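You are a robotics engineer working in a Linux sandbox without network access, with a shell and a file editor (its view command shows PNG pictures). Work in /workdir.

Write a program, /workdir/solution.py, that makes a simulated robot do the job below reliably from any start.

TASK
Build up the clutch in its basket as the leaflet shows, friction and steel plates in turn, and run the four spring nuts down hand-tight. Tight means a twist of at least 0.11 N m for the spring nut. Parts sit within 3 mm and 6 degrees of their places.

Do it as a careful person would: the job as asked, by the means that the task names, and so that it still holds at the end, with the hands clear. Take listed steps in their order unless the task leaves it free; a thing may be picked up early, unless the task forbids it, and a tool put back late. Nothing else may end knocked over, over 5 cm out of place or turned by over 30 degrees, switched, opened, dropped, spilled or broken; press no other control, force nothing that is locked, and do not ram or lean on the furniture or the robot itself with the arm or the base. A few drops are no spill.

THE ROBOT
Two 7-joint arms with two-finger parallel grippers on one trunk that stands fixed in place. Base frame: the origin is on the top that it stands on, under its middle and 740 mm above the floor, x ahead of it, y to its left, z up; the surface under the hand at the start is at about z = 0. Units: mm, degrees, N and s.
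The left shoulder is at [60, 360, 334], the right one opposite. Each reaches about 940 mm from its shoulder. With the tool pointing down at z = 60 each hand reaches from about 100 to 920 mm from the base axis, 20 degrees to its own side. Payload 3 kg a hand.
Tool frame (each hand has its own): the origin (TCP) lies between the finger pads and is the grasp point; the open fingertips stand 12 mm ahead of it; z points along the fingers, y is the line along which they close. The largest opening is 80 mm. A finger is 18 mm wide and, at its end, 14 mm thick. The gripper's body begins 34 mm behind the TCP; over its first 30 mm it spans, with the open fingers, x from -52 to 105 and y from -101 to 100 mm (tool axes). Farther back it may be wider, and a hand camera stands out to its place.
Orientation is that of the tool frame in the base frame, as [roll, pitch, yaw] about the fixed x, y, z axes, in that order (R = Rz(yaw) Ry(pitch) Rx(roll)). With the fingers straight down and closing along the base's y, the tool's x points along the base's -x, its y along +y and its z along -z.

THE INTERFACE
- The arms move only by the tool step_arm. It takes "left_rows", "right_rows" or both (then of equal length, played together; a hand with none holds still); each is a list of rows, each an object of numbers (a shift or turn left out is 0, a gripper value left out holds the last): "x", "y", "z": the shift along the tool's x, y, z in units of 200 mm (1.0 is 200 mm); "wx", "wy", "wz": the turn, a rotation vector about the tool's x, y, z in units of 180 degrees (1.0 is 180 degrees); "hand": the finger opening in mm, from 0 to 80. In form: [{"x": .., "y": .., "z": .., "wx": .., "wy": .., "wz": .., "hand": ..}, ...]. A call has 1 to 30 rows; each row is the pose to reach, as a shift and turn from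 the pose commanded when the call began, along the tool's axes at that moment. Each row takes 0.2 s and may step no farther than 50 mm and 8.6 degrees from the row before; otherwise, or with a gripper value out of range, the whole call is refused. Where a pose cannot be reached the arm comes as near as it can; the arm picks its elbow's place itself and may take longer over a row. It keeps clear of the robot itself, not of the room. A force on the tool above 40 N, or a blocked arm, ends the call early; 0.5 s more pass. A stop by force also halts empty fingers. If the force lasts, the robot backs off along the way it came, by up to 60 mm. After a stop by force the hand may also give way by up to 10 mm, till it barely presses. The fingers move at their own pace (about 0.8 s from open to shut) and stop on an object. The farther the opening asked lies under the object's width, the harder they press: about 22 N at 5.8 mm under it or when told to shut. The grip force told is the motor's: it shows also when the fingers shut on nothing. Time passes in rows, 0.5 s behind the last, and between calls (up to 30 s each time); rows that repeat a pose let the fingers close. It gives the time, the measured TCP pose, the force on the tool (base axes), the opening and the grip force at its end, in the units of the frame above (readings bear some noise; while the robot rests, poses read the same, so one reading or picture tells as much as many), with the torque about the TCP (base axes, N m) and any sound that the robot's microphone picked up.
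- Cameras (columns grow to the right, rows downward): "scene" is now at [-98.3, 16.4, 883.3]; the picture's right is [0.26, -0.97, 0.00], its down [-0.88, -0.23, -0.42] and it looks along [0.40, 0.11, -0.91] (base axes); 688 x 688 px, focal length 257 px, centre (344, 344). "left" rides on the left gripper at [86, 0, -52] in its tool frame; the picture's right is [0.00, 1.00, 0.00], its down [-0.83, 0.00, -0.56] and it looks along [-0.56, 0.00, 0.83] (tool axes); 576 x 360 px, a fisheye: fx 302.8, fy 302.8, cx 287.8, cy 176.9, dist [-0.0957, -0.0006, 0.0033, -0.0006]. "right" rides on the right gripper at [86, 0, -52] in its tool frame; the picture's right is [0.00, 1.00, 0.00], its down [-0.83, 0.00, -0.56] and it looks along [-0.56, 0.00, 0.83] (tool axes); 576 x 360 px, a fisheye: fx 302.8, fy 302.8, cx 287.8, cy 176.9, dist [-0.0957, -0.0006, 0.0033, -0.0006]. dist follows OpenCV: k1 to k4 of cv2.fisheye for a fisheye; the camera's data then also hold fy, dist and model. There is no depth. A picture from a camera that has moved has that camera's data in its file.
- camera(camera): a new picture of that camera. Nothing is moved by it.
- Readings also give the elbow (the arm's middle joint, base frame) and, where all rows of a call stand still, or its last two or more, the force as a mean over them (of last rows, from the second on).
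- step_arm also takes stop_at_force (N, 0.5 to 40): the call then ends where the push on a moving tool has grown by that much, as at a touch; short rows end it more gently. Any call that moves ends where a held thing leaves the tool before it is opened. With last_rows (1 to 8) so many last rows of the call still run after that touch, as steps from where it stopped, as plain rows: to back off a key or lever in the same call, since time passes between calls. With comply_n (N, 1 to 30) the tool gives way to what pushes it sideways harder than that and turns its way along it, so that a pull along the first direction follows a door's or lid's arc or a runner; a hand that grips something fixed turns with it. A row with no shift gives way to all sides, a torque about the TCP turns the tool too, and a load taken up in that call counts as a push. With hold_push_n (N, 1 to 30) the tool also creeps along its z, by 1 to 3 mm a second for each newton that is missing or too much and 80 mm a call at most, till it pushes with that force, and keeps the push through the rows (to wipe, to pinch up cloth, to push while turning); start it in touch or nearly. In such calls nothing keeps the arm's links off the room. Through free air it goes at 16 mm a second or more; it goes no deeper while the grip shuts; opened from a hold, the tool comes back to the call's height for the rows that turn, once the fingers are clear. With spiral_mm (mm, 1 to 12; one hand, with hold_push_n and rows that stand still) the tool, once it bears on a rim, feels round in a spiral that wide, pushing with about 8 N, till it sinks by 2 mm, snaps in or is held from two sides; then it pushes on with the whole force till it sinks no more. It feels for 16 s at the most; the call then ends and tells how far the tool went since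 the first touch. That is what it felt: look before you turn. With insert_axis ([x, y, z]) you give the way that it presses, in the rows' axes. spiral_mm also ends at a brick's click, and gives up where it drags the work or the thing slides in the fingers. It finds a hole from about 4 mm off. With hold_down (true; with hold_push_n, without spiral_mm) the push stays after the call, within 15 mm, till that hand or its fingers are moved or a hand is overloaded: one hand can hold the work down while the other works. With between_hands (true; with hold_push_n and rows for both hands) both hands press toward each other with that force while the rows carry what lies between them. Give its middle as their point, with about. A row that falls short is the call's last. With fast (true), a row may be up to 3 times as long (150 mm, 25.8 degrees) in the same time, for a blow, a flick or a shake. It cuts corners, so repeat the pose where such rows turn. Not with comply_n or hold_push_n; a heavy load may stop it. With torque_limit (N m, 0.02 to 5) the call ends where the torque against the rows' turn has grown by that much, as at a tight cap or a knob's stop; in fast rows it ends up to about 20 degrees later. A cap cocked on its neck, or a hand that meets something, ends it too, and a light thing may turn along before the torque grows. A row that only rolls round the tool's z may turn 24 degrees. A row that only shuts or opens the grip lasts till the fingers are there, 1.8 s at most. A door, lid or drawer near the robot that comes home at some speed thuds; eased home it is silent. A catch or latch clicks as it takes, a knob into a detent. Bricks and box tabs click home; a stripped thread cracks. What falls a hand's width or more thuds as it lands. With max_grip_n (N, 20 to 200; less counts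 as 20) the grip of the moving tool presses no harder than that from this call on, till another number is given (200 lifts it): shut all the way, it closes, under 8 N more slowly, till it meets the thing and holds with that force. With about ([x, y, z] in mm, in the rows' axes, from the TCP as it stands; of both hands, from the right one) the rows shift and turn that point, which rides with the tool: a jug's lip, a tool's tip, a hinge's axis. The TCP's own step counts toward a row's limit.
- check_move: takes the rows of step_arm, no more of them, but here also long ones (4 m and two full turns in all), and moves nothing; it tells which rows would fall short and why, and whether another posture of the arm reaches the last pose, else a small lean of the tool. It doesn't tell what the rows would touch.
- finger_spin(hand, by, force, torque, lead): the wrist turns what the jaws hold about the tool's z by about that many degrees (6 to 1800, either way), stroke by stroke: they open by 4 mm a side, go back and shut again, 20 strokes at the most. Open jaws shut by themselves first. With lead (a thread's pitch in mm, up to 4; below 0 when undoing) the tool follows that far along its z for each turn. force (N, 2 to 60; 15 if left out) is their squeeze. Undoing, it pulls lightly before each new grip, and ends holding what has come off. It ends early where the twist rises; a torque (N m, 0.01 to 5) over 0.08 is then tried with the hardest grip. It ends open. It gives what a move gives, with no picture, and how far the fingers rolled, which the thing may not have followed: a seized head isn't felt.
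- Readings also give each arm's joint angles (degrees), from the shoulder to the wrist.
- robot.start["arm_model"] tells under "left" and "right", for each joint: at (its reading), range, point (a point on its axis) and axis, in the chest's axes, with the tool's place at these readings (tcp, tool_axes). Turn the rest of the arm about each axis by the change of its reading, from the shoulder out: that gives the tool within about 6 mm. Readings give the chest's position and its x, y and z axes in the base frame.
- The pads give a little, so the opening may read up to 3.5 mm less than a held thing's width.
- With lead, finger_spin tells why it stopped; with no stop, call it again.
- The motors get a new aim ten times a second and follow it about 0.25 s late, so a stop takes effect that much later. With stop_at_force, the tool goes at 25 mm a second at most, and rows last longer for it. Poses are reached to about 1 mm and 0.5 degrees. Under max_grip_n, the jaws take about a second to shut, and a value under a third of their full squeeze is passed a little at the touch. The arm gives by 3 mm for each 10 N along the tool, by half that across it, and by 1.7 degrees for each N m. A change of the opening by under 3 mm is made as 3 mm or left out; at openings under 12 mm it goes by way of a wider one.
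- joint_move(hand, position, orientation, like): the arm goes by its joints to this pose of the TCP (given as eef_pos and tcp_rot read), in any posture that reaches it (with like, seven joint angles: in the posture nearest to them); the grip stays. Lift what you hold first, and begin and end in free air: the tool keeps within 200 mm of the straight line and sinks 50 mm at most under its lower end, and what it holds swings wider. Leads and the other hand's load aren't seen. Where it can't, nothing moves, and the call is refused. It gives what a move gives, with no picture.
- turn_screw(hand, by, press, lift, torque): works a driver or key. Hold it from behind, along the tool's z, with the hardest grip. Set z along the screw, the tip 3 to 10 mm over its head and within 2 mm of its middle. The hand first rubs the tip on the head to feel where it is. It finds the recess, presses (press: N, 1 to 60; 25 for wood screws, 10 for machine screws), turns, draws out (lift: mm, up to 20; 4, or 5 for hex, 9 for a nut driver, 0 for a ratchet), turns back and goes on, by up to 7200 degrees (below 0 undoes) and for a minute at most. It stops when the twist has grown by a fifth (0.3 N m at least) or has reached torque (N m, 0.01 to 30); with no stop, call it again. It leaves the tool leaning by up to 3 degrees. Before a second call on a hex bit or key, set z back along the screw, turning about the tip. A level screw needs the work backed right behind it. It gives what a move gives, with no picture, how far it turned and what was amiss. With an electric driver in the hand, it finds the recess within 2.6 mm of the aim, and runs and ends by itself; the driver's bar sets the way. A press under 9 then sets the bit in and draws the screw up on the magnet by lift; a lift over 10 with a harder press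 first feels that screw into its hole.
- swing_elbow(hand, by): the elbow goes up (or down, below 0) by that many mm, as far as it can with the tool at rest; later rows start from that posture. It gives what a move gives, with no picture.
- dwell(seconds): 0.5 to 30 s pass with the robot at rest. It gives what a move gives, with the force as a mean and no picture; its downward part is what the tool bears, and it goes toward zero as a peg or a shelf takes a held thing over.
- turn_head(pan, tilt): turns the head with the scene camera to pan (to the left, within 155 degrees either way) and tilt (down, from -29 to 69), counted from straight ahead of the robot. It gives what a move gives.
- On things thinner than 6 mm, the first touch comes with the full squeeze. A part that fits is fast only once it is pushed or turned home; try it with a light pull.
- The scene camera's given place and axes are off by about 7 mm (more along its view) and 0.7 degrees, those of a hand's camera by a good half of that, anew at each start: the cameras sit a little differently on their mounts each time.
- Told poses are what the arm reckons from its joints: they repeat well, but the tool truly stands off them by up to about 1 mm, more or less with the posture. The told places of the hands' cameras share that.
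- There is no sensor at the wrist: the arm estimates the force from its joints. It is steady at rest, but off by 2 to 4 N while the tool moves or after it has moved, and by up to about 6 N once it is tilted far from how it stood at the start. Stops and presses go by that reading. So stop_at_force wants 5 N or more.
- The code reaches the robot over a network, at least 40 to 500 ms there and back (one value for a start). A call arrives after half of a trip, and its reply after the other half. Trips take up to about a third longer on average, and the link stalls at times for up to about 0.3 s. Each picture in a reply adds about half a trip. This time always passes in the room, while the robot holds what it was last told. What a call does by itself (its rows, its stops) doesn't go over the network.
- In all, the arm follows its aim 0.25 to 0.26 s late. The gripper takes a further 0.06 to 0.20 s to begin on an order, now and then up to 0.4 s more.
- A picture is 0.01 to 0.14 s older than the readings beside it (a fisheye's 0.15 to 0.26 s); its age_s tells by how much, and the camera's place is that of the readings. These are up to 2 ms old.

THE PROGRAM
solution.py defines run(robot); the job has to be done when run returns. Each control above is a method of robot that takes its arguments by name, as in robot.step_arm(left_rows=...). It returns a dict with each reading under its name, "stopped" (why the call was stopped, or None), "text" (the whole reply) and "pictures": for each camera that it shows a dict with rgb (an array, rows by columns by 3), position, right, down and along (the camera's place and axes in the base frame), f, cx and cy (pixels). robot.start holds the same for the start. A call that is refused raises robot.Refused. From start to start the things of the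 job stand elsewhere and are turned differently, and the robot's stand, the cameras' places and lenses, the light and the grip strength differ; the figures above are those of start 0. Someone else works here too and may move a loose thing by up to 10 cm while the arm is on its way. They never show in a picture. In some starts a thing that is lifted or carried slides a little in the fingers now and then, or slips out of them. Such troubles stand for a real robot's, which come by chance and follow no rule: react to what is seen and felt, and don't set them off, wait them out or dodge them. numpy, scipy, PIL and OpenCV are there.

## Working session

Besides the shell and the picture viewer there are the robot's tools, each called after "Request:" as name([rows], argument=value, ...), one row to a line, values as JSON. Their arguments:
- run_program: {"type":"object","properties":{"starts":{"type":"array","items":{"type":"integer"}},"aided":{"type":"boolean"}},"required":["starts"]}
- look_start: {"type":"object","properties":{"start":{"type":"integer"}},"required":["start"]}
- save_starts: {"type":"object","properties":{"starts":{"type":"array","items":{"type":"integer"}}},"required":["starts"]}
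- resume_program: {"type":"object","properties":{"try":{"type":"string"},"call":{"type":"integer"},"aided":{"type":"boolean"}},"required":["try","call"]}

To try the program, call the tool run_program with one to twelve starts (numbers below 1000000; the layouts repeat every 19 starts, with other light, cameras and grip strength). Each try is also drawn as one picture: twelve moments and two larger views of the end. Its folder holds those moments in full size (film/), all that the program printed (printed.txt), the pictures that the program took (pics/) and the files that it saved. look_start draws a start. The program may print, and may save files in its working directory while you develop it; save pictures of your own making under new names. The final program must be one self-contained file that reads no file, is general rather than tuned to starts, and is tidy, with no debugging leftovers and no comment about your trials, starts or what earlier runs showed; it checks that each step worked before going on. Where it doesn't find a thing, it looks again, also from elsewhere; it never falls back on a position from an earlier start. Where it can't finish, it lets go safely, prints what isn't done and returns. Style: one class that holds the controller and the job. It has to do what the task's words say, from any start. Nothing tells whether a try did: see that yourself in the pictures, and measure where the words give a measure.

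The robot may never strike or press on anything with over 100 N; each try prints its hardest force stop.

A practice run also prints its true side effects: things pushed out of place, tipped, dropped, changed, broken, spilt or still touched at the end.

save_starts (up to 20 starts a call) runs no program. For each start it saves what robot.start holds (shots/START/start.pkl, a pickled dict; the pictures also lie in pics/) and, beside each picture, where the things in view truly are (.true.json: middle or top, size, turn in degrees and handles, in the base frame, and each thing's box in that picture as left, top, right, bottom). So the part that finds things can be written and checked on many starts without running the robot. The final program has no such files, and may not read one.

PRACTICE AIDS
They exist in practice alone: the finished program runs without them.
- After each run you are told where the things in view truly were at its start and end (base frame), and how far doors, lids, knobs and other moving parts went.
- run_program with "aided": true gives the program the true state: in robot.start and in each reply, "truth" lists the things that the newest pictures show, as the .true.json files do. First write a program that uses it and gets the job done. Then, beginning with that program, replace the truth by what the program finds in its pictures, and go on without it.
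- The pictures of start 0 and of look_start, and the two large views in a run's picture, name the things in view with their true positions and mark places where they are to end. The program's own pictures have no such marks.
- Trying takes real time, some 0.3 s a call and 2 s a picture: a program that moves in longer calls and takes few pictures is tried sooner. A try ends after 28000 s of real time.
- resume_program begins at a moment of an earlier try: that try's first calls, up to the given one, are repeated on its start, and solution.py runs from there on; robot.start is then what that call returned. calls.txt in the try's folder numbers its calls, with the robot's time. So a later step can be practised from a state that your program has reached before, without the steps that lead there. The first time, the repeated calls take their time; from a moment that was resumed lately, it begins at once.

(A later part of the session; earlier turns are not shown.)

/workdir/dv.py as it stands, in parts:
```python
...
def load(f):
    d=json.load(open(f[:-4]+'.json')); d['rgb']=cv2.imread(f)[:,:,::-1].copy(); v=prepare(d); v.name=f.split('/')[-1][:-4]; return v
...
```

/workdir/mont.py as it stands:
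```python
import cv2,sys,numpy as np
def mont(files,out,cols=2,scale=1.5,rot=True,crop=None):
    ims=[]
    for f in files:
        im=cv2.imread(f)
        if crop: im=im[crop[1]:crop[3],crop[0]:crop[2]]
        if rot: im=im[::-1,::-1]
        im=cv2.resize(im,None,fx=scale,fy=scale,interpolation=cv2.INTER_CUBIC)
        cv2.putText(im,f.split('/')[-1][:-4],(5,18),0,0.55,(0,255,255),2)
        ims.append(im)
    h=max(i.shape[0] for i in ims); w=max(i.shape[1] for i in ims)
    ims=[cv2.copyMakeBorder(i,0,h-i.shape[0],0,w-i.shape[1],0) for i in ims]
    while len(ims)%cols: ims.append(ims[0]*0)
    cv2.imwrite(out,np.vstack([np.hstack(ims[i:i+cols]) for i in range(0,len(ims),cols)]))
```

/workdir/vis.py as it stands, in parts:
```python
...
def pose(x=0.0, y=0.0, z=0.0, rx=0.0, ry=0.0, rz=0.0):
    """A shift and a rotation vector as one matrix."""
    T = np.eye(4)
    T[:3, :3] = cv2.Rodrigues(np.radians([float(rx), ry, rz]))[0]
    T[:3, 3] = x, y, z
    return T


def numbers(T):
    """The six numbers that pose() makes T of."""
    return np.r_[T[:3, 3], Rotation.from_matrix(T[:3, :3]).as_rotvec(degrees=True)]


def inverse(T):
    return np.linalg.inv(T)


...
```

View /workdir/start0/pics/000_scene.png

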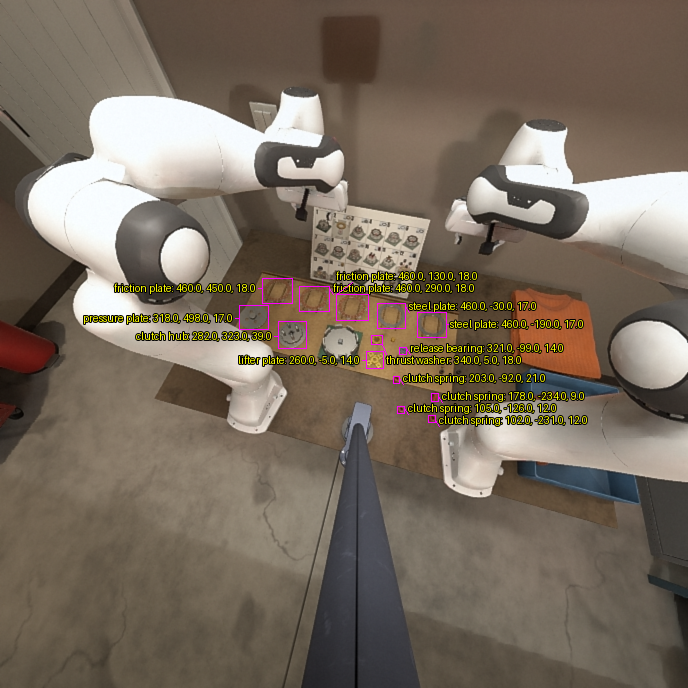

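```bash
cd /workdir; head -c 2500 all_truth.txt; ls runs/*/pics | head -150 | tr '\n' ' '; cat t4.py; cat t3.py; python -c "
import pickle
s=pickle.load(open('shots/0/start.pkl','rb')); print(s.keys()); print(s['arm_model']['right']); print(s['text'])"
```

```text
START 0 [542.8, 278.1, 350.0] [545.1, -201.6, 348.9] [14.9, 65.2] [-98.3  16.4 883.3] [0.0, 0.2, 333.9]
    clutch hub [282.0, 323.0, 39.0] [110.0, 110.0, 59.0] 170.0 0 [9.0, 68.0] 
    clutch spring [102.0, -231.0, 12.0] [18.0, 18.0, 24.0] -36.0 0 [0.0, 24.0] 
    clutch spring [105.0, -126.0, 12.0] [18.0, 18.0, 24.0] -68.0 0 [0.0, 24.0] 
    clutch spring [178.0, -234.0, 9.0] [18.0, 18.0, 24.0] 90.0 90 [-2.0, 20.0] 
    clutch spring [203.0, -92.0, 21.0] [18.0, 18.0, 24.0] -116.0 0 [9.0, 33.0] 
    friction plate [460.0, 130.0, 18.0] [127.0, 127.0, 3.0] -90.0 0 [16.0, 19.0] 
    friction plate [460.0, 290.0, 18.0] [127.0, 127.0, 3.0] -90.0 0 [16.0, 19.0] 
    friction plate [460.0, 450.0, 18.0] [127.0, 127.0, 3.0] -90.0 0 [16.0, 19.0] 
    lifter plate [260.0, -5.0, 14.0] [58.0, 58.0, 10.0] -90.0 0 [9.0, 19.0] 
    pressure plate [318.0, 498.0, 17.0] [111.0, 111.0, 16.0] 87.0 0 [9.0, 25.0] 
    push pin [352.0, -55.0, 18.0] [16.0, 16.0, 18.0] -16.0 0 [9.0, 27.0] 
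    release bearing [321.0, -99.0, 14.0] [26.0, 26.0, 9.0] -180.0 0 [9.0, 18.0] 
    spring nut [309.0, -243.0, 17.0] [16.0, 16.0, 15.0] -23.0 0 [9.0, 24.0] 
    steel plate [460.0, -190.0, 17.0] [111.0, 111.0, 2.0] -90.0 0 [16.0, 18.0] 
    steel plate [460.0, -30.0, 17.0] [111.0, 111.0, 2.0] -90.0 0 [16.0, 18.0] 
    thrust washer [340.0, 5.0, 18.0] [38.0, 38.0, 3.0] -90.0 0 [16.0, 19.0] 
START 1 [481.5, 214.0, 320.3] [635.0, -218.7, 314.2] [13.5, 66.4] [-98.1  14.9 878.6] [-0.1, 0.1, 334.0]
    clutch hub [243.0, 290.0, 39.0] [110.0, 110.0, 59.0] 180.0 0 [9.0, 68.0] 
    clutch spring [207.0, -145.0, 21.0] [18.0, 18.0, 24.0] 162.0 0 [9.0, 33.0] 
    clutch spring [269.0, -207.0, 21.0] [18.0, 18.0, 24.0] -47.0 0 [9.0, 33.0] 
    clutch spring [286.0, -305.0, 12.0] [18.0, 18.0, 24.0] 36.0 0 [0.0, 24.0] 
    clutch spring [316.0, -125.0, 21.0] [18.0, 18.0, 24.0] -178.0 0 [9.0, 33.0] 
    friction plate [460.0, 130.0, 18.0] [127.0, 127.0, 3.0] -90.0 0 [16.0, 19.0] 
    friction plate [460.0, 290.0, 18.0] [127.0, 127.0, 3.0] -90.0 0 [16.0, 19.0] 
    friction plate [460.0, 450.0, 18.0] [127.0, 127.0, 3.0] -90.0 0 [16.0, 19.0] 
    lifter plate [260.0, -5.0, 14.0] [58.0, 58.0, 10.0] -90.0 0 [9.0, 19.0] 
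    pressure plate [277.0, 512.0, 17.0] [111.0, 111.0, 16.0] 95.0 0 [9.0, 25.0] 
    push pin [367.0, -164.0, 18.0] [16.0, 16.0, 18.0] 18.0 0 [9.0, 27.0] 
    release bearing [355.0, -105.0, 14.0] [26.0, 26.0, 9.0] -90.0 0 [9.0, 18.0] 
    spring nut [276.0, -163.0, 17.0] [16.0, 16.0, 15.0] -53.0 0 runs/002_start0/pics: 000_left.json 000_left.png 000_right.json 000_right.png 000_scene.json 000_scene.png 003_left.json 003_left.png 007_left.json 007_left.png 010_left.json 010_left.png 014_left.json 014_left.png 017_left.json 017_left.png 021_left.json 021_left.png 024_left.json 024_left.png 028_left.json 028_left.png 031_left.json 031_left.png 035_left.json 035_left.png 039_left.json 039_left.png 042_left.json 042_left.png 046_left.json 046_left.png 049_left.json 049_left.png 053_left.json 053_left.png 057_left.json 057_left.png 062_right.json 062_right.png 065_right.json 065_right.png 069_right.json 069_right.png 072_right.json 072_right.png  runs/003_start0/pics: 000_left.json 000_left.png 000_right.json 000_right.png 000_scene.json 000_scene.png 005_left.json 005_left.png 008_left.json 008_left.png 012_left.json 012_left.png 015_left.json 015_left.png 019_left.json 019_left.png 022_left.json 022_left.png 026_left.json 026_left.png 030_left.json 030_left.png 034_left.json 034_left.png 037_left.json 037_left.png 041_left.json 041_left.png 044_left.json 044_left.png 048_left.json 048_left.png 051_left.json 051_left.png 055_left.json 055_left.png 058_left.json 058_left.png 062_left.json 062_left.png 065_left.json 065_left.png 068_left.json 068_left.png 072_left.json 072_left.png 075_left.json 075_left.png 079_left.json 079_left.png 082_left.json 082_left.png 086_left.json 086_left.png 089_left.json 089_left.png 093_left.json 093_left.png 096_left.json 096_left.png 100_left.json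 100_left.png 103_left.json 103_left.png  runs/004_start0/pics: 000_left.json 000_left.png 000_right.json 000_right.png 000_scene.json 000_scene.png  runs/005_start0/pics: 000_left.json 000_left.png 000_right.json 000_right.png 000_scene.json 000_scene.png 005_right.json 005_right.png 008_right.json 008_right.png 012_right.json 012_right.png 016_right.json 016_right.png 020_right.json 020_right.png 023_right.json 023_right.png 027_right.json 027_right.png 030_right.json 030_right.png 034_right.json 034_right.png 038_right.json 038_right.png 043_right.json from dv import *
xl=np.load('xl.npy'); xr=np.load('xr.npy')
R=runpics(5,'right'); L=runpics(5,'left'); L2=runpics(2,'left'); R2=runpics(2,'right')
ims=[]
def go(name,mk,par,V,x,T0,show=0,steps=(0.5,),names=None):
    print(name)
    for it in range(3):
        S=mk(Record(**par))
        _,C,O=calib(V,[(S,T0,range(len(V)))],x,mount=[.01]*6,reach=3,zs=0.4) if it==2 else quiet(V,S,T0,x)
        VT=[(v,c@O[0]) for v,c in zip(V,C)]
        if it<2: par=tune(mk,par,VT,names,steps=steps if it==0 else (0.2,))
    ims.append(overlay(VT[show][0],[(S,VT[show][1])],400))
import io,contextlib
def quiet(V,S,T0,x):
    with contextlib.redirect_stdout(io.StringIO()): return calib(V,[(S,T0,range(len(V)))],x,mount=[.01]*6,reach=3,zs=0.4)
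go('washer',lambda p:shape(20,(0,p.h,lambda g:(g.r<p.ro)&(g.r>p.ri),'tb')),dict(h=3,ro=19,ri=10),R[10:13],xr,pose(340,5,16),2)
go('lifter',lambda p:shape(40,(0,p.h,lambda g:((g.r<p.ro)|(g.along4<p.l)&(g.across4<p.w)&(g.along4+g.across4<p.c))&(g.post>p.rp)&(g.r>p.rc),'tb'),(p.h,p.t,lambda g:(g.r<p.ro)&(g.r>p.ri),'tb')),dict(h=4.5,t=9.5,ro=15.5,ri=13.5,l=35,w=8,c=39.5,rp=3.7,rc=6),R[13:16],xr,pose(260,-5,9),2)
go('bearing',lambda p:shape(14,(0,p.h,lambda g:(g.r<p.ro)&(g.r>p.ri)),(p.h,p.h,lambda g:(g.r<p.a)&(g.r>p.b),'t')),dict(h=8.6,ro=13,ri=5.2,a=11,b=7.3),R[16:19],xr,pose(321,-99,9),2)
go('pin',lambda p:shape(9,(0,p.s,lambda g:g.r<p.rs,'bs'),(p.s,p.h,lambda g:g.r<p.r),(p.h,p.t,lambda g:g.r<p.rt,'t')),dict(s=7,h=16,t=18,rs=4.5,r=8,rt=6.5),R[10:13]+R[16:19],xr,pose(352,-55,9),5)
go('nut',lambda p:shape(9,(0,p.s,lambda g:g.r<p.rs,'b'),(p.s,p.h,lambda g:(g.r<p.r)&(g.r>p.ri))),dict(s=3,h=15,rs=6,r=8,ri=3.4),L[0:3],xl,pose(272,-246,9),2)
go('spring',lambda p:shape(10,(0,p.h,lambda g:(g.r<p.r)&(g.r>p.ri))),dict(h=24,r=9,ri=6.3),L[3:6],xl,pose(203,-92,9),2)
go('steel',lambda p:shape(56,(0,p.h,lambda g:(g.r<p.ro)&((g.r>p.ri)|(g.along8>p.t)&(g.across8<p.w)),'t')),dict(h=2,ro=55,ri=42,t=39,w=2.8),[L2[9],L2[15]],xl,pose(460,-30,16),0,(0.3,),['ro','ri','t','w'])
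go('fric',lambda p:shape(65,(0,p.h,lambda g:((g.r<p.ro)|(g.along8<p.t)&(g.across8<p.w))&(g.r>p.ri),'t')),dict(h=3,ro=55,ri=42.3,t=63,w=6.2),[L2[10],L2[14]],xl,pose(460,130,16),0,(0.3,),['ro','ri','t','w'])
go('press',lambda p:shape(56,(0,p.h,lambda g:(g.r<p.ro)&(g.post>p.rp),'tb'),(p.h,p.t,lambda g:g.r<p.rk)),dict(h=4,ro=55,rp=6.3,t=15.5,rk=13),[L2[13],L2[12]],xl,pose(318,498,9,rz=87),0,(0.3,))
sheet(ims[:8],4)
from dv import *
def mk(p): return shape(76,(9,p.g,lambda g:g.square<p.gs),(p.g,p.f,lambda g:g.r<p.ro,'t'),
 (p.f,p.w,lambda g:(g.r>p.ri)&(g.r<p.ro)&(g.across8>p.s),'tbs'),(p.w,p.t,lambda g:(g.r>p.rt)&(g.r<p.ro)&(g.across8>p.st),'t'),
 (p.f,p.c,lambda g:g.r<p.cr,'t'),(p.c,p.h1,lambda g:g.square<p.q1,'ts'),(p.h1,p.h2,lambda g:g.square<p.q2,'t'))
par=dict(g=25.4,gs=70,f=42.7,w=67.4,t=70.4,ri=56.7,ro=62.4,rt=59.7,s=7.7,st=10.5,c=44.5,cr=9.5,h1=58.6,h2=60.6,q1=7,q2=5.3)
V=runpics(3,'left')[:8]; V=[V[i] for i in (0,1,2,3,4,7)]; x0=np.load('x0.npy')
W=runpics(5,'right')[:5]
x1=np.zeros(6)
for it in range(3):
    B=mk(Record(**par))
    x0,C,O=calib(V,[(B,pose(282,130,0),range(len(V)))],x0)
    x1,C1,O1=calib(W,[(B,pose(282,130,0),range(len(W)))],x1,reach=8 if it==0 else 3)
    VT=[(v,c@O[0]) for v,c in zip(V,C)]+[(v,c@O1[0]) for v,c in zip(W,C1)]
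    if it: par=tune(mk,par,VT,steps=(0.2,))
np.save('xl.npy',x0); np.save('xr.npy',x1)
def mk(p):
    S=shape(56,(0,p.f,lambda g:g.r<55,'tb'),(p.f,p.d,lambda g:(g.r<p.rd)&(g.square>p.q),'t'),(p.f,p.e,lambda g:(g.r<p.rs)&(g.r>p.rd-1)&(g.across8>p.s),'tbs'),
    (p.d,p.p,lambda g:g.post<p.rp),(p.p,p.t,lambda g:g.post<p.rt,'ts')); S.posts=1; return S
par=dict(f=2,d=14,e=13,rd=38,rs=41.2,q=7.7,s=4,p=42,t=59,rp=5.5,rt=2.9)
W=runpics(5,'right')[5:10]; V=runpics(3,'left')[8:12]
VT=[(v,inverse(v.told@pose(*x0))@pose(282.3,323,9,rz=170)) for v in V]+[(v,inverse(v.told@pose(*x1))@pose(282.3,323,9,rz=170)) for v in W]
par=tune(mk,par,VT,['f','d','e','p'],steps=(2,1))
for it in range(2):
    S=mk(Record(**par))
    _,C,O=calib(V,[(S,pose(282.3,323,9,rz=170),range(len(V)))],x0,mount=[.01]*6)
    _,C1,O1=calib(W,[(S,pose(282.3,323,9,rz=170),range(len(W)))],x1,mount=[.01]*6)
    VT=[(v,c@O[0]) for v,c in zip(V,C)]+[(v,c@O1[0]) for v,c in zip(W,C1)]
    par=tune(mk,par,VT,steps=(0.3,))
sheet([overlay(v,[(mk(Record(**par)),T)],760) for v,T in (VT[2],VT[6])],2)
dict_keys(['stopped', 'text', 'time_s', 'left_eef_pos', 'left_tcp_rot', 'left_contact_force', 'left_wrist_torque', 'left_grip_width', 'left_grip_force', 'left_joint angles', 'left_elbow', 'right_eef_pos', 'right_tcp_rot', 'right_contact_force', 'right_wrist_torque', 'right_grip_width', 'right_grip_force', 'right_joint angles', 'right_elbow', 'chest position', 'chest axes', 'head pan, tilt', 'pictures', 'arm_model'])
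{'at': [12.16, -7.14, 5.69, 124.26, 0.8, 62.85, 17.41], 'range': [[-164.0, 164.0], [-99.0, 99.0], [-164.0, 164.0], [6.0, 174.0], [-164.0, 164.0], [-33.0, 179.0], [-209.0, 119.0]], 'point': [[60.0, -360.0, 0.0], [60.0, -360.0, 0.0], [21.6, -368.3, 313.6], [99.5, -343.1, 323.8], [461.1, -228.3, 222.0], [461.1, -228.3, 222.0], [545.0, -201.9, 115.0]], 'axis': [[0.0, 0.0, 1.0], [-0.2106, 0.9776, 0.0], [-0.1215, -0.0262, 0.9922], [-0.3057, 0.952, -0.0123], [0.8489, 0.2667, -0.4563], [-0.2997, 0.954, 0.0002], [-0.0001, 0.0001, -1.0]], 'slides': [False, False, False, False, False, False, False], 'tcp': [545.0, -201.9, 15.0], 'tool_axes': [[-1.0, -0.0004, 0.0001], [-0.0004, 1.0, 0.0001], [-0.0001, 0.0001, -1.0]]}
time_s: 0.0
left_eef_pos: [542.8, 278.1, 350.0]
left_tcp_rot: [-180.0, 0.0, -180.0]
left_contact_force: [0.0, 0.0, 0.0]
left_wrist_torque: [0.0, 0.0, 0.0]
left_grip_width: 80.1
left_grip_force: 0.0
left_joint angles: [5.9, -10.7, 3.6, 127.9, 0.7, 62.7, 9.0]
left_elbow: [81.9, 352.9, 660.0]
right_eef_pos: [545.1, -201.6, 348.9]
right_tcp_rot: [180.0, 0.0, -180.0]
right_contact_force: [0.0, 0.0, 0.0]
right_wrist_torque: [0.0, 0.0, 0.0]
right_grip_width: 80.1
right_grip_force: 0.0
right_joint angles: [12.2, -7.1, 5.7, 124.3, 0.8, 62.9, 17.4]
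right_elbow: [100.0, -343.0, 658.3]
chest position: [0.0, 0.2, 333.9]
chest axes: [[1.0, 0.0004, 0.0], [-0.0004, 1.0, 0.0], [0.0, 0.0, 1.0]]
head pan, tilt: [14.9, 65.2]
```

```bash
cd /workdir; python -c "
from mont import *
import glob
R=sorted(glob.glob('runs/005_start0/pics/*_right.png'))[1:]; L=sorted(glob.glob('runs/002_start0/pics/*_left.png'))[1:]; L5=sorted(glob.glob('runs/005_start0/pics/*_left.png'))[1:]
mont([R[0],R[10],L[9],L[10],R[6],L5[-2]],'v/a.png',2,1.4)"
```

```text
(no output)
```

View /workdir/v/a.png

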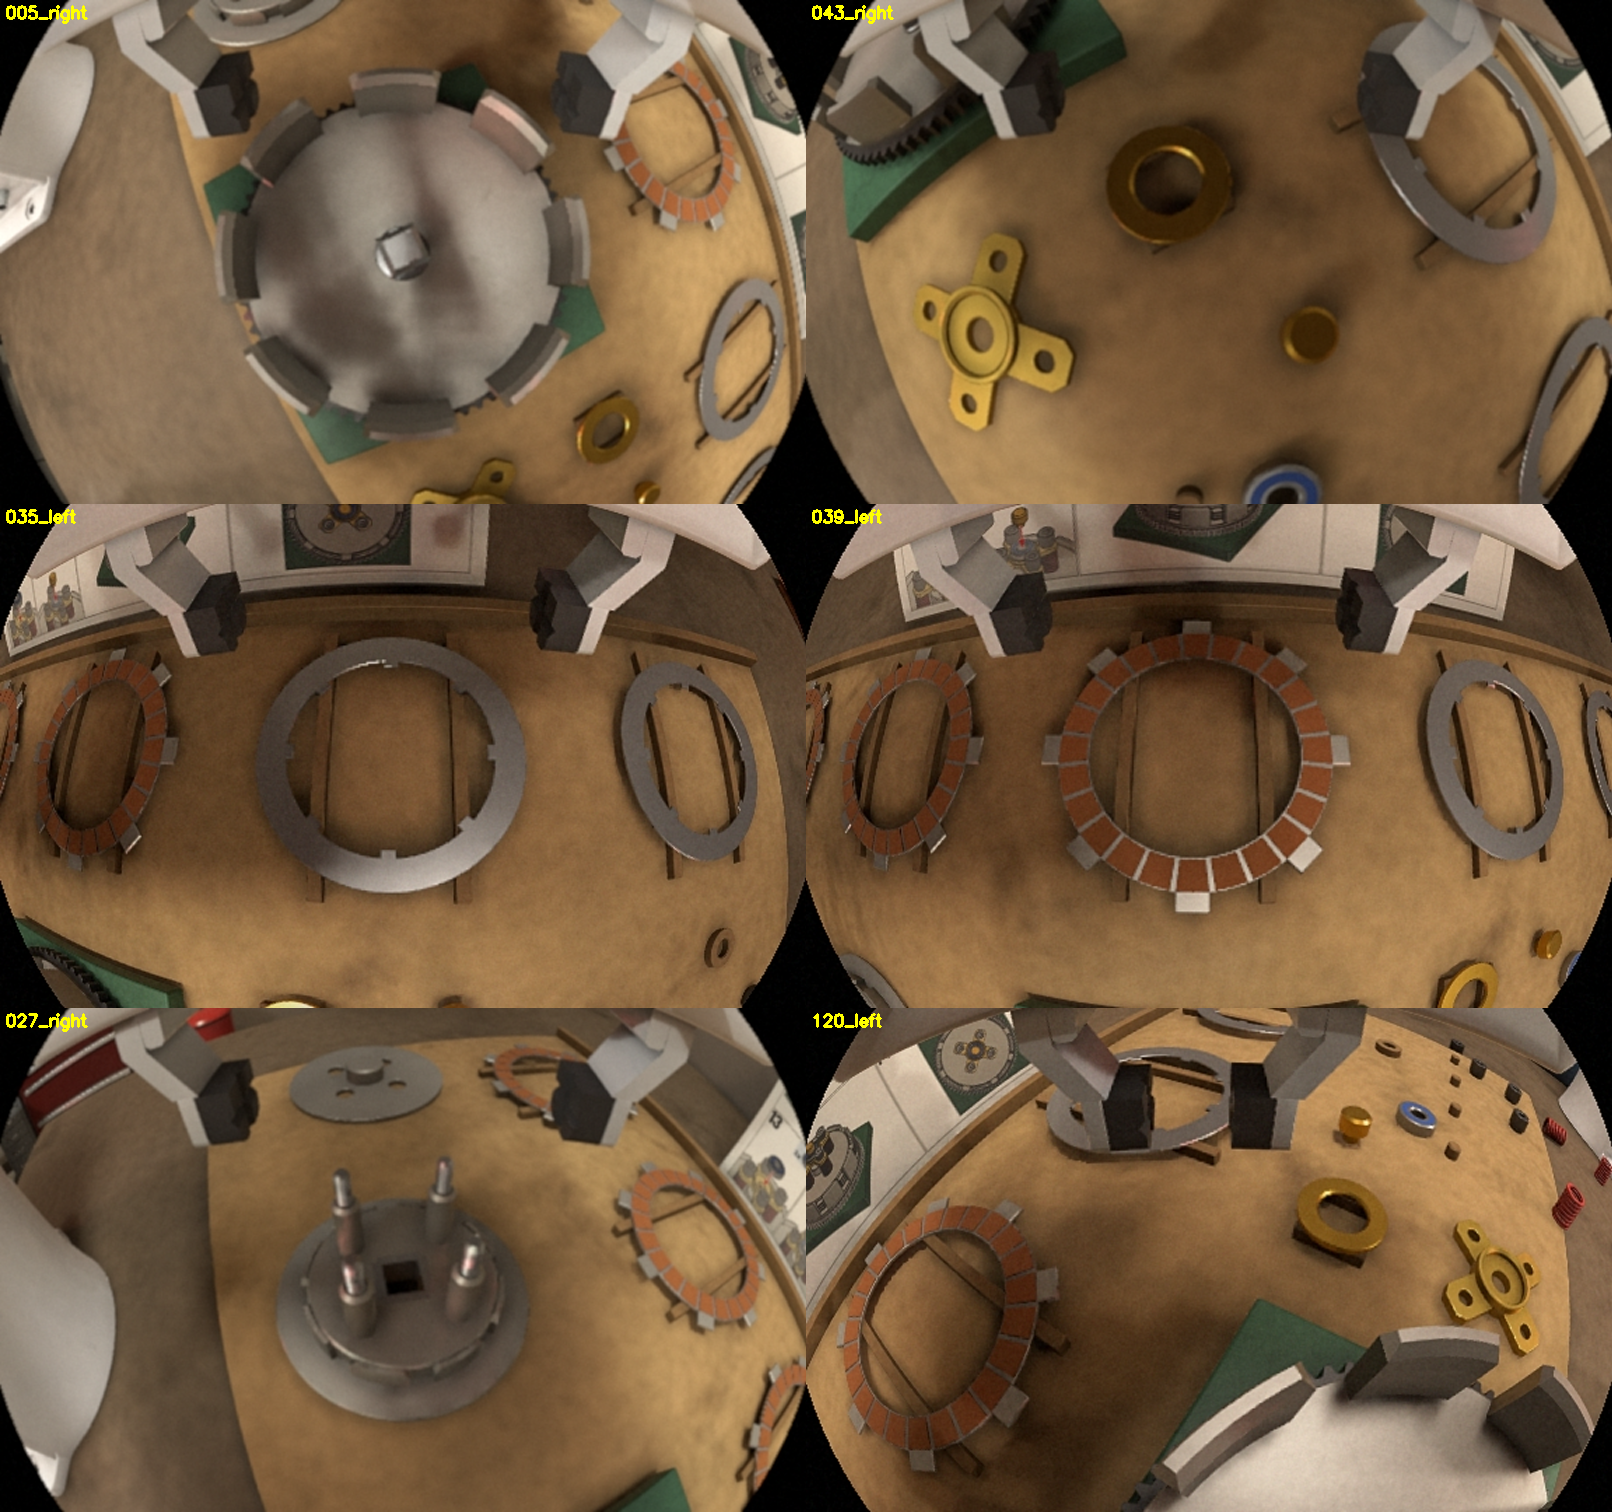

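```bash
cd /workdir; cat > dev2.py <<'EOF'
from vis import *
import pickle
np.set_printoptions(precision=2,suppress=True,linewidth=170)
DOWN=np.diag([-1.,1,-1,1])
def tool(x,y,z,yaw=0,pitch=0): return pose(x,y,z,rz=yaw)@pose(ry=pitch)@DOWN
class C:
    def __init__(s,robot):
        s.r=robot; s.st=robot.start; s.aim={h:s.told(h) for h in ('left','right')}; s.log=[]
    def told(s,h):
        T=np.eye(4); T[:3,:3]=Rotation.from_euler('xyz',s.st[h+'_tcp_rot'],degrees=True).as_matrix(); T[:3,3]=s.st[h+'_eef_pos']; return T
    def say(s,h,tag):
        st=s.st; print(tag,'t',st['time_s'],st[h+'_eef_pos'],st[h+'_tcp_rot'],'F',st[h+'_contact_force'],'M',st[h+'_wrist_torque'],'w',st[h+'_grip_width'],st[h+'_grip_force'],st['stopped'] or '',{k:v for k,v in st.items() if not k.startswith(('left_','right_','chest','head','text','time','pict','stopped','truth','left joints','right joints'))} or '')
    def go(s,h,*goals,pace=40,grip=None,rest=0,tag=None,**kw):
        path=[]; last=s.aim[h]
        for g in goals:
            d=numbers(inverse(last)@g); n=int(max(1,np.ceil(np.linalg.norm(d[:3])/pace),np.ceil(np.linalg.norm(d[3:])/8)))
            path+=[last@pose(*(d*(i+1)/n)) for i in range(n)]; last=g
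        path+=[last]*rest
        for i in range(0,len(path),30):
            base=inverse(s.aim[h])
            rows=[dict(zip(['x','y','z','wx','wy','wz'],map(float,numbers(base@T)/[200,200,200,180,180,180]))) for T in path[i:i+30]]
            if grip is not None:
                for r in rows: r['hand']=float(grip)
            s.st=s.r.step_arm(**{h+'_rows':rows},**kw); s.aim[h]=path[i:i+30][-1]
            if s.st['stopped']: s.aim[h]=s.told(h); break
        if tag: s.say(h,tag)
        return s.st
    def by(s,h,x=0,y=0,z=0,**kw): return s.go(h,pose(x,y,z)@s.aim[h],**kw)
    def grip(s,h,w,**kw): return s.go(h,s.aim[h],grip=w,tag='grip %g'%w,**kw)
    def sync(s,h): s.aim[h]=s.told(h)
    def shot(s,h,tag=''):
        s.st=s.r.dwell(seconds=0.5); r=s.r.camera(camera=h); s.say(h,'shot '+tag)
EOF
cat > solution.py <<'EOF'
import sys; sys.path.insert(0,'/workdir')
from dev2 import *
def run(robot):
    c=C(robot); h='right'
    c.go('left',tool(400,600,400))
    c.go(h,tool(340,5,100,0),grip=55); c.go(h,tool(340,5,35,0)); c.shot(h,'washer')
    c.go(h,tool(340,5,15,0),pace=1,stop_at_force=6,tag='touch board')
    c.go(h,tool(340,5,25,0),pace=3); c.grip(h,0); c.shot(h)
    c.go(h,tool(340,5,100,0),pace=15); c.go(h,tool(282,130,100,0),tool(282,130,76,0),pace=20); c.shot(h,'over shaft')
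    c.go(h,tool(282,130,50,0),pace=1.5,stop_at_force=6,tag='down'); c.shot(h); c.grip(h,50); c.by(h,z=60); c.shot(h)
    # hub
    y=170-135
    c.go(h,tool(282,130,140,0),tool(282.3,323,140,y),grip=80); c.go(h,tool(282.3,323,48,y),pace=15); c.shot(h,'hub'); c.grip(h,0); c.shot(h)
    c.by(h,z=90,pace=15); c.shot(h,'lifted'); c.go(h,tool(282,130,138,45),pace=20); c.go(h,tool(282,130,106,45),pace=10); c.shot(h,'over')
    c.go(h,tool(282,130,80,45),pace=1,stop_at_force=8,tag='down'); c.shot(h); c.grip(h,80); c.by(h,z=70); c.shot(h)
    for (x,y,w) in ((460,130,57),(460,-30,50)):
        c.go(h,tool(282,130,150,90),tool(x,y,150,90),grip=w-12); c.go(h,tool(x,y,24,90),pace=20); c.shot(h,'in ring'); c.grip(h,80); c.shot(h)
        c.by(h,z=110,pace=15); c.shot(h,'lifted'); c.go(h,tool(282,130,134,90),pace=20); c.shot(h); c.go(h,tool(282,130,90,90),pace=10,stop_at_force=8); c.shot(h,'over')
        c.go(h,tool(282,130,66,90),pace=1,stop_at_force=6,tag='down'); c.shot(h); c.grip(h,w-12); c.shot(h); c.by(h,z=70); c.shot(h)
EOF
```

```text
(no output)
```

Request:
run_program(starts=[0])

```text
start 0: the program ran to its end; ended at 132 s after 92 calls; force stops 1, the hardest at 40 N; side effects: none; picture: runs/008_start0/film.png
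truly, at the start (base frame, mm): thrust washer middle [340.0, 5.0, 18.0], turned -90.0 degrees; clutch hub middle [282.0, 323.0, 39.0], turned 170.0 degrees; friction plate middle [460.0, 450.0, 18.0], turned -90.0 degrees; steel plate middle [460.0, -30.0, 17.0], turned -90.0 degrees; friction plate middle [460.0, 290.0, 18.0], turned -90.0 degrees; steel plate middle [460.0, -190.0, 17.0], turned -90.0 degrees; friction plate middle [460.0, 130.0, 18.0], turned -90.0 degrees; pressure plate middle [318.0, 498.0, 17.0], turned 87.0 degrees; lifter plate middle [260.0, -5.0, 14.0], turned -90.0 degrees; clutch spring middle [203.0, -92.0, 21.0], turned -116.0 degrees; clutch spring middle [102.0, -231.0, 12.0], turned -36.0 degrees; clutch spring middle [178.0, -234.0, 9.0], turned 90.0 degrees; clutch spring middle [105.0, -126.0, 12.0], turned -68.0 degrees; release bearing middle [321.0, -99.0, 14.0], turned -180.0 degrees; push pin middle [352.0, -55.0, 18.0], turned -16.0 degrees; spring nut middle [309.0, -243.0, 17.0], turned -23.0 degrees
truly, at the end (base frame, mm): thrust washer middle [340.0, 8.0, 18.0], turned -90.0 degrees; clutch hub middle [282.0, 130.0, 75.0], turned 180.0 degrees; friction plate middle [460.0, 450.0, 18.0], turned -90.0 degrees; steel plate middle [282.0, 130.0, 54.0], turned -90.0 degrees; friction plate middle [460.0, 290.0, 18.0], turned -90.0 degrees; steel plate middle [460.0, -190.0, 17.0], turned -90.0 degrees; friction plate middle [282.0, 130.0, 51.0], turned -90.0 degrees; pressure plate middle [318.0, 498.0, 17.0], turned 87.0 degrees; lifter plate middle [260.0, -5.0, 14.0], turned -90.0 degrees; clutch spring middle [203.0, -92.0, 21.0], turned -116.0 degrees; clutch spring middle [102.0, -231.0, 12.0], turned -36.0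 degrees; clutch spring middle [178.0, -234.0, 9.0], turned 90.0 degrees; clutch spring middle [105.0, -126.0, 12.0], turned -68.0 degrees; release bearing middle [321.0, -99.0, 14.0], turned -180.0 degrees; push pin middle [352.0, -55.0, 18.0], turned -16.0 degrees; spring nut middle [309.0, -243.0, 17.0], turned -23.0 degrees
as the tool got {'stops so far': '1, the hardest at 40 N'}
shot  t 88.5 [281.7, 130.2, 74.1] [180.0, 0.1, -90.0] F [0.4, 0.6, 2.3] M [-0.1, -0.26, 0.2] w 57.0 0.1  {'stops so far': '1, the hardest at 40 N'}
grip 45 t 89.9 [281.7, 130.2, 74.1] [180.0, 0.1, -90.0] F [0.0, 0.7, 2.3] M [-0.07, -0.28, 0.19] w 46.2 0.1  {'stops so far': '1, the hardest at 40 N'}
shot  t 91.2 [281.7, 130.2, 74.1] [180.0, 0.1, -90.0] F [0.0, 0.5, 2.2] M [-0.08, -0.25, 0.2] w 46.2 0.0  {'stops so far': '1, the hardest at 40 N'}
shot  t 94.0 [281.4, 129.7, 144.1] [180.0, 0.1, -90.0] F [0.7, 0.8, 0.4] M [-0.1, -0.26, 0.18] w 46.2 0.2  {'stops so far': '1, the hardest at 40 N'}
shot in ring t 99.8 [459.2, -30.5, 23.2] [180.0, 0.2, -90.0] F [0.8, 1.5, 2.7] M [-0.1, 0.08, 0.23] w 38.4 0.0  {'stops so far': '1, the hardest at 40 N'}
grip 80 t 105.9 [459.3, -30.4, 23.1] [180.0, 0.2, -90.0] F [0.6, 1.5, 2.3] M [-0.08, 0.06, 0.23] w 51.9 0.1  {'stops so far': '1, the hardest at 40 N'}
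shot  t 107.1 [459.3, -30.4, 23.1] [180.0, 0.2, -90.0] F [0.6, 1.4, 2.3] M [-0.08, 0.06, 0.24] w 51.9 0.0  {'stops so far': '1, the hardest at 40 N'}
shot lifted t 111.0 [459.7, -30.7, 133.2] [180.0, 0.2, -90.0] F [-0.8, 1.1, 0.8] M [-0.01, -0.25, -0.02] w 51.9 0.1  {'stops so far': '1, the hardest at 40 N'}
shot  t 115.7 [282.1, 129.3, 133.7] [180.0, 0.2, -90.0] F [0.6, -0.3, -0.1] M [0.08, -0.03, 0.08] w 51.9 0.1  {'stops so far': '1, the hardest at 40 N'}
shot over t 119.7 [282.0, 129.9, 89.7] [180.0, 0.2, -90.0] F [0.7, 0.3, 0.7] M [-0.13, -0.02, 0.33] w 51.9 0.1  {'stops so far': '1, the hardest at 40 N'}
down t 124.6 [281.6, 129.8, 74.0] [180.0, 0.1, -90.0] F [-0.2, 1.1, 1.1] M [0.11, -0.23, 0.16] w 51.9 0.0 stopped in row 19 (right hand): the force on the tool changed by as much as was asked; the commanded pose now lies on the row's line, as far along as the tool got {'stops so far': '1, the hardest at 40 N'}
shot  t 125.8 [281.6, 129.8, 74.0] [180.0, 0.2, -90.0] F [-0.6, 1.4, 1.0] M [0.1, -0.25, 0.2] w 51.9 0.1  {'stops so far': '1, the hardest at 40 N'}
grip 38 t 127.5 [281.6, 129.8, 74.0] [180.0, 0.1, -90.0] F [-0.3, 0.9, 1.0] M [0.11, -0.26, 0.15] w 38.1 0.0  {'stops so far': '1, the hardest at 40 N'}
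shot  t 128.7 [281.5, 129.8, 74.2] [180.0, 0.1, -90.0] F [-0.5, 1.1, 1.0] M [0.11, -0.26, 0.12] w 38.1 0.0  {'stops so far': '1, the hardest at 40 N'}
shot  t 131.4 [281.9, 129.4, 143.9] [180.0, 0.1, -90.0] F [-0.2, 1.2, 0.8] M [-0.1, -0.26, 0.01] w 38.1 0.1  {'stops so far': '1, the hardest at 40 N'}
```

```bash
cd /workdir; cut -c1-230 runs/008_start0/printed.txt | sed "s/{'stops.*//" | head -32; python -c "
from mont import *
import glob
R=sorted(glob.glob('runs/008_start0/pics/*_right.png'))[1:]
print(len(R))
mont([R[i] for i in (0,1,6,7,8,10,12,13,15,16,18,21,23,24,26)],'v/a.png',3,1.0)"
```

```text
shot washer t 8.0 [339.6, 4.4, 37.1] [180.0, 0.0, -179.9] F [0.1, -0.5, 1.4] M [0.14, -0.08, 0.24] w 54.9 0.0  
touch board t 9.8 [339.8, 4.7, 36.2] [179.8, 0.0, -179.9] F [0.6, 0.1, 3.0] M [0.03, -0.1, 0.11] w 54.9 0.1 stopped in row 4 (right hand): the force on the tool changed by as much as was asked; the commanded pose now lies on the r
grip 0 t 12.8 [340.6, 6.2, 32.6] [177.3, 0.2, -179.5] F [-1.9, -4.0, 19.0] M [1.6, -0.06, 0.33] w 0.0 17.3  
shot  t 14.0 [340.6, 6.2, 32.6] [177.3, 0.2, -179.5] F [-1.9, -4.0, 19.0] M [1.59, -0.08, 0.31] w 0.0 17.1  
shot over shaft t 19.8 [282.0, 129.4, 75.6] [-179.7, -0.1, 180.0] F [0.2, 0.5, 2.6] M [-0.19, -0.17, -0.1] w 0.0 17.6  
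down t 21.7 [282.1, 129.7, 73.6] [-179.7, -0.1, 180.0] F [-1.1, 0.5, 2.3] M [-0.14, -0.25, -0.02] w 0.0 17.4 stopped in row 4 (right hand): the force on the tool changed by as much as was asked; the commanded pose now lies on the 
shot  t 22.9 [282.1, 129.7, 73.6] [-179.7, -0.1, 180.0] F [-1.0, 0.6, 2.1] M [-0.14, -0.25, -0.02] w 0.0 17.2  
grip 50 t 24.5 [282.0, 130.0, 73.6] [-179.7, -0.1, 180.0] F [-0.7, -0.6, 1.7] M [0.01, -0.19, -0.04] w 50.1 0.1  
shot  t 27.0 [282.1, 129.8, 133.6] [-179.7, -0.1, 180.0] F [1.0, -0.2, 0.3] M [-0.24, 0.02, 0.12] w 50.1 0.0  
shot hub t 32.6 [282.4, 323.1, 47.9] [-179.9, -0.1, -145.2] F [-1.7, -0.3, 1.3] M [-0.2, -0.23, 0.15] w 80.1 0.1  
grip 0 t 34.8 [282.3, 323.1, 47.9] [-179.9, -0.1, -145.1] F [-1.7, -0.1, 1.4] M [-0.32, -0.34, 0.19] w 62.7 21.3  
shot  t 36.0 [282.3, 323.1, 47.8] [180.0, -0.1, -145.1] F [-1.4, -1.9, 1.7] M [-0.06, -0.18, 0.19] w 62.7 21.6  
shot lifted t 39.4 [282.8, 323.2, 137.5] [-179.9, -0.1, -145.1] F [-0.4, -0.7, -3.6] M [-0.07, -0.17, 0.07] w 62.7 21.9  
shot over t 45.2 [281.7, 129.9, 105.8] [-179.9, -0.2, -135.0] F [-0.6, -0.6, -1.1] M [0.07, -0.48, 0.25] w 62.7 21.8  
down t 51.4 [282.2, 130.3, 84.7] [-179.9, -0.2, -135.0] F [0.1, 0.2, -1.1] M [0.04, -0.08, 0.15] w 62.7 22.3 stopped in row 25 (right hand): the force on the tool changed by as much as was asked; the commanded pose now lies on the
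shot  t 52.6 [282.2, 130.4, 84.7] [-179.9, -0.2, -135.0] F [0.1, 0.3, -1.1] M [0.02, -0.07, 0.15] w 62.7 21.8  
grip 80 t 54.0 [282.3, 130.5, 84.9] [-179.9, -0.1, -135.0] F [-0.4, 0.4, 1.7] M [-0.01, -0.13, 0.15] w 79.8 0.1  
shot  t 56.4 [281.4, 130.1, 154.5] [-179.9, -0.2, -135.0] F [-0.9, 1.0, -0.6] M [-0.26, -0.14, -0.01] w 79.8 0.1  
shot in ring t 63.1 [459.5, 130.3, 23.6] [-180.0, 0.2, -90.0] F [0.0, 0.1, 1.9] M [-0.12, -0.13, 0.22] w 44.7 0.1  
grip 80 t 69.2 [459.5, 130.3, 23.5] [-180.0, 0.2, -90.0] F [0.1, 0.2, 1.7] M [-0.14, -0.12, 0.2] w 57.0 0.0  
shot  t 70.4 [459.5, 130.3, 23.5] [-180.0, 0.2, -90.0] F [0.1, 0.3, 1.7] M [-0.14, -0.12, 0.23] w 57.0 0.0  
shot lifted t 74.2 [459.8, 129.6, 133.7] [180.0, 0.2, -90.0] F [0.4, 0.0, 0.5] M [0.01, -0.22, -0.02] w 57.0 0.1  
shot  t 78.3 [281.7, 129.7, 134.1] [180.0, 0.2, -90.0] F [1.9, 2.6, 0.6] M [-0.08, 0.0, 0.07] w 57.0 0.1  
shot over t 82.4 [281.4, 129.4, 89.6] [180.0, 0.2, -90.0] F [0.3, 1.0, 0.0] M [0.06, -0.08, 0.2] w 57.0 0.0  
down t 87.2 [281.7, 130.2, 74.1] [180.0, 0.1, -90.0] F [0.2, 0.6, 2.5] M [-0.09, -0.26, 0.21] w 57.0 0.1 stopped in row 19 (right hand): the force on the tool changed by as much as was asked; the commanded pose now lies on the row
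shot  t 88.5 [281.7, 130.2, 74.1] [180.0, 0.1, -90.0] F [0.4, 0.6, 2.3] M [-0.1, -0.26, 0.2] w 57.0 0.1  
grip 45 t 89.9 [281.7, 130.2, 74.1] [180.0, 0.1, -90.0] F [0.0, 0.7, 2.3] M [-0.07, -0.28, 0.19] w 46.2 0.1  
shot  t 91.2 [281.7, 130.2, 74.1] [180.0, 0.1, -90.0] F [0.0, 0.5, 2.2] M [-0.08, -0.25, 0.2] w 46.2 0.0  
shot  t 94.0 [281.4, 129.7, 144.1] [180.0, 0.1, -90.0] F [0.7, 0.8, 0.4] M [-0.1, -0.26, 0.18] w 46.2 0.2  
shot in ring t 99.8 [459.2, -30.5, 23.2] [180.0, 0.2, -90.0] F [0.8, 1.5, 2.7] M [-0.1, 0.08, 0.23] w 38.4 0.0  
grip 80 t 105.9 [459.3, -30.4, 23.1] [180.0, 0.2, -90.0] F [0.6, 1.5, 2.3] M [-0.08, 0.06, 0.23] w 51.9 0.1  
shot  t 107.1 [459.3, -30.4, 23.1] [180.0, 0.2, -90.0] F [0.6, 1.4, 2.3] M [-0.08, 0.06, 0.24] w 51.9 0.0  
27
```

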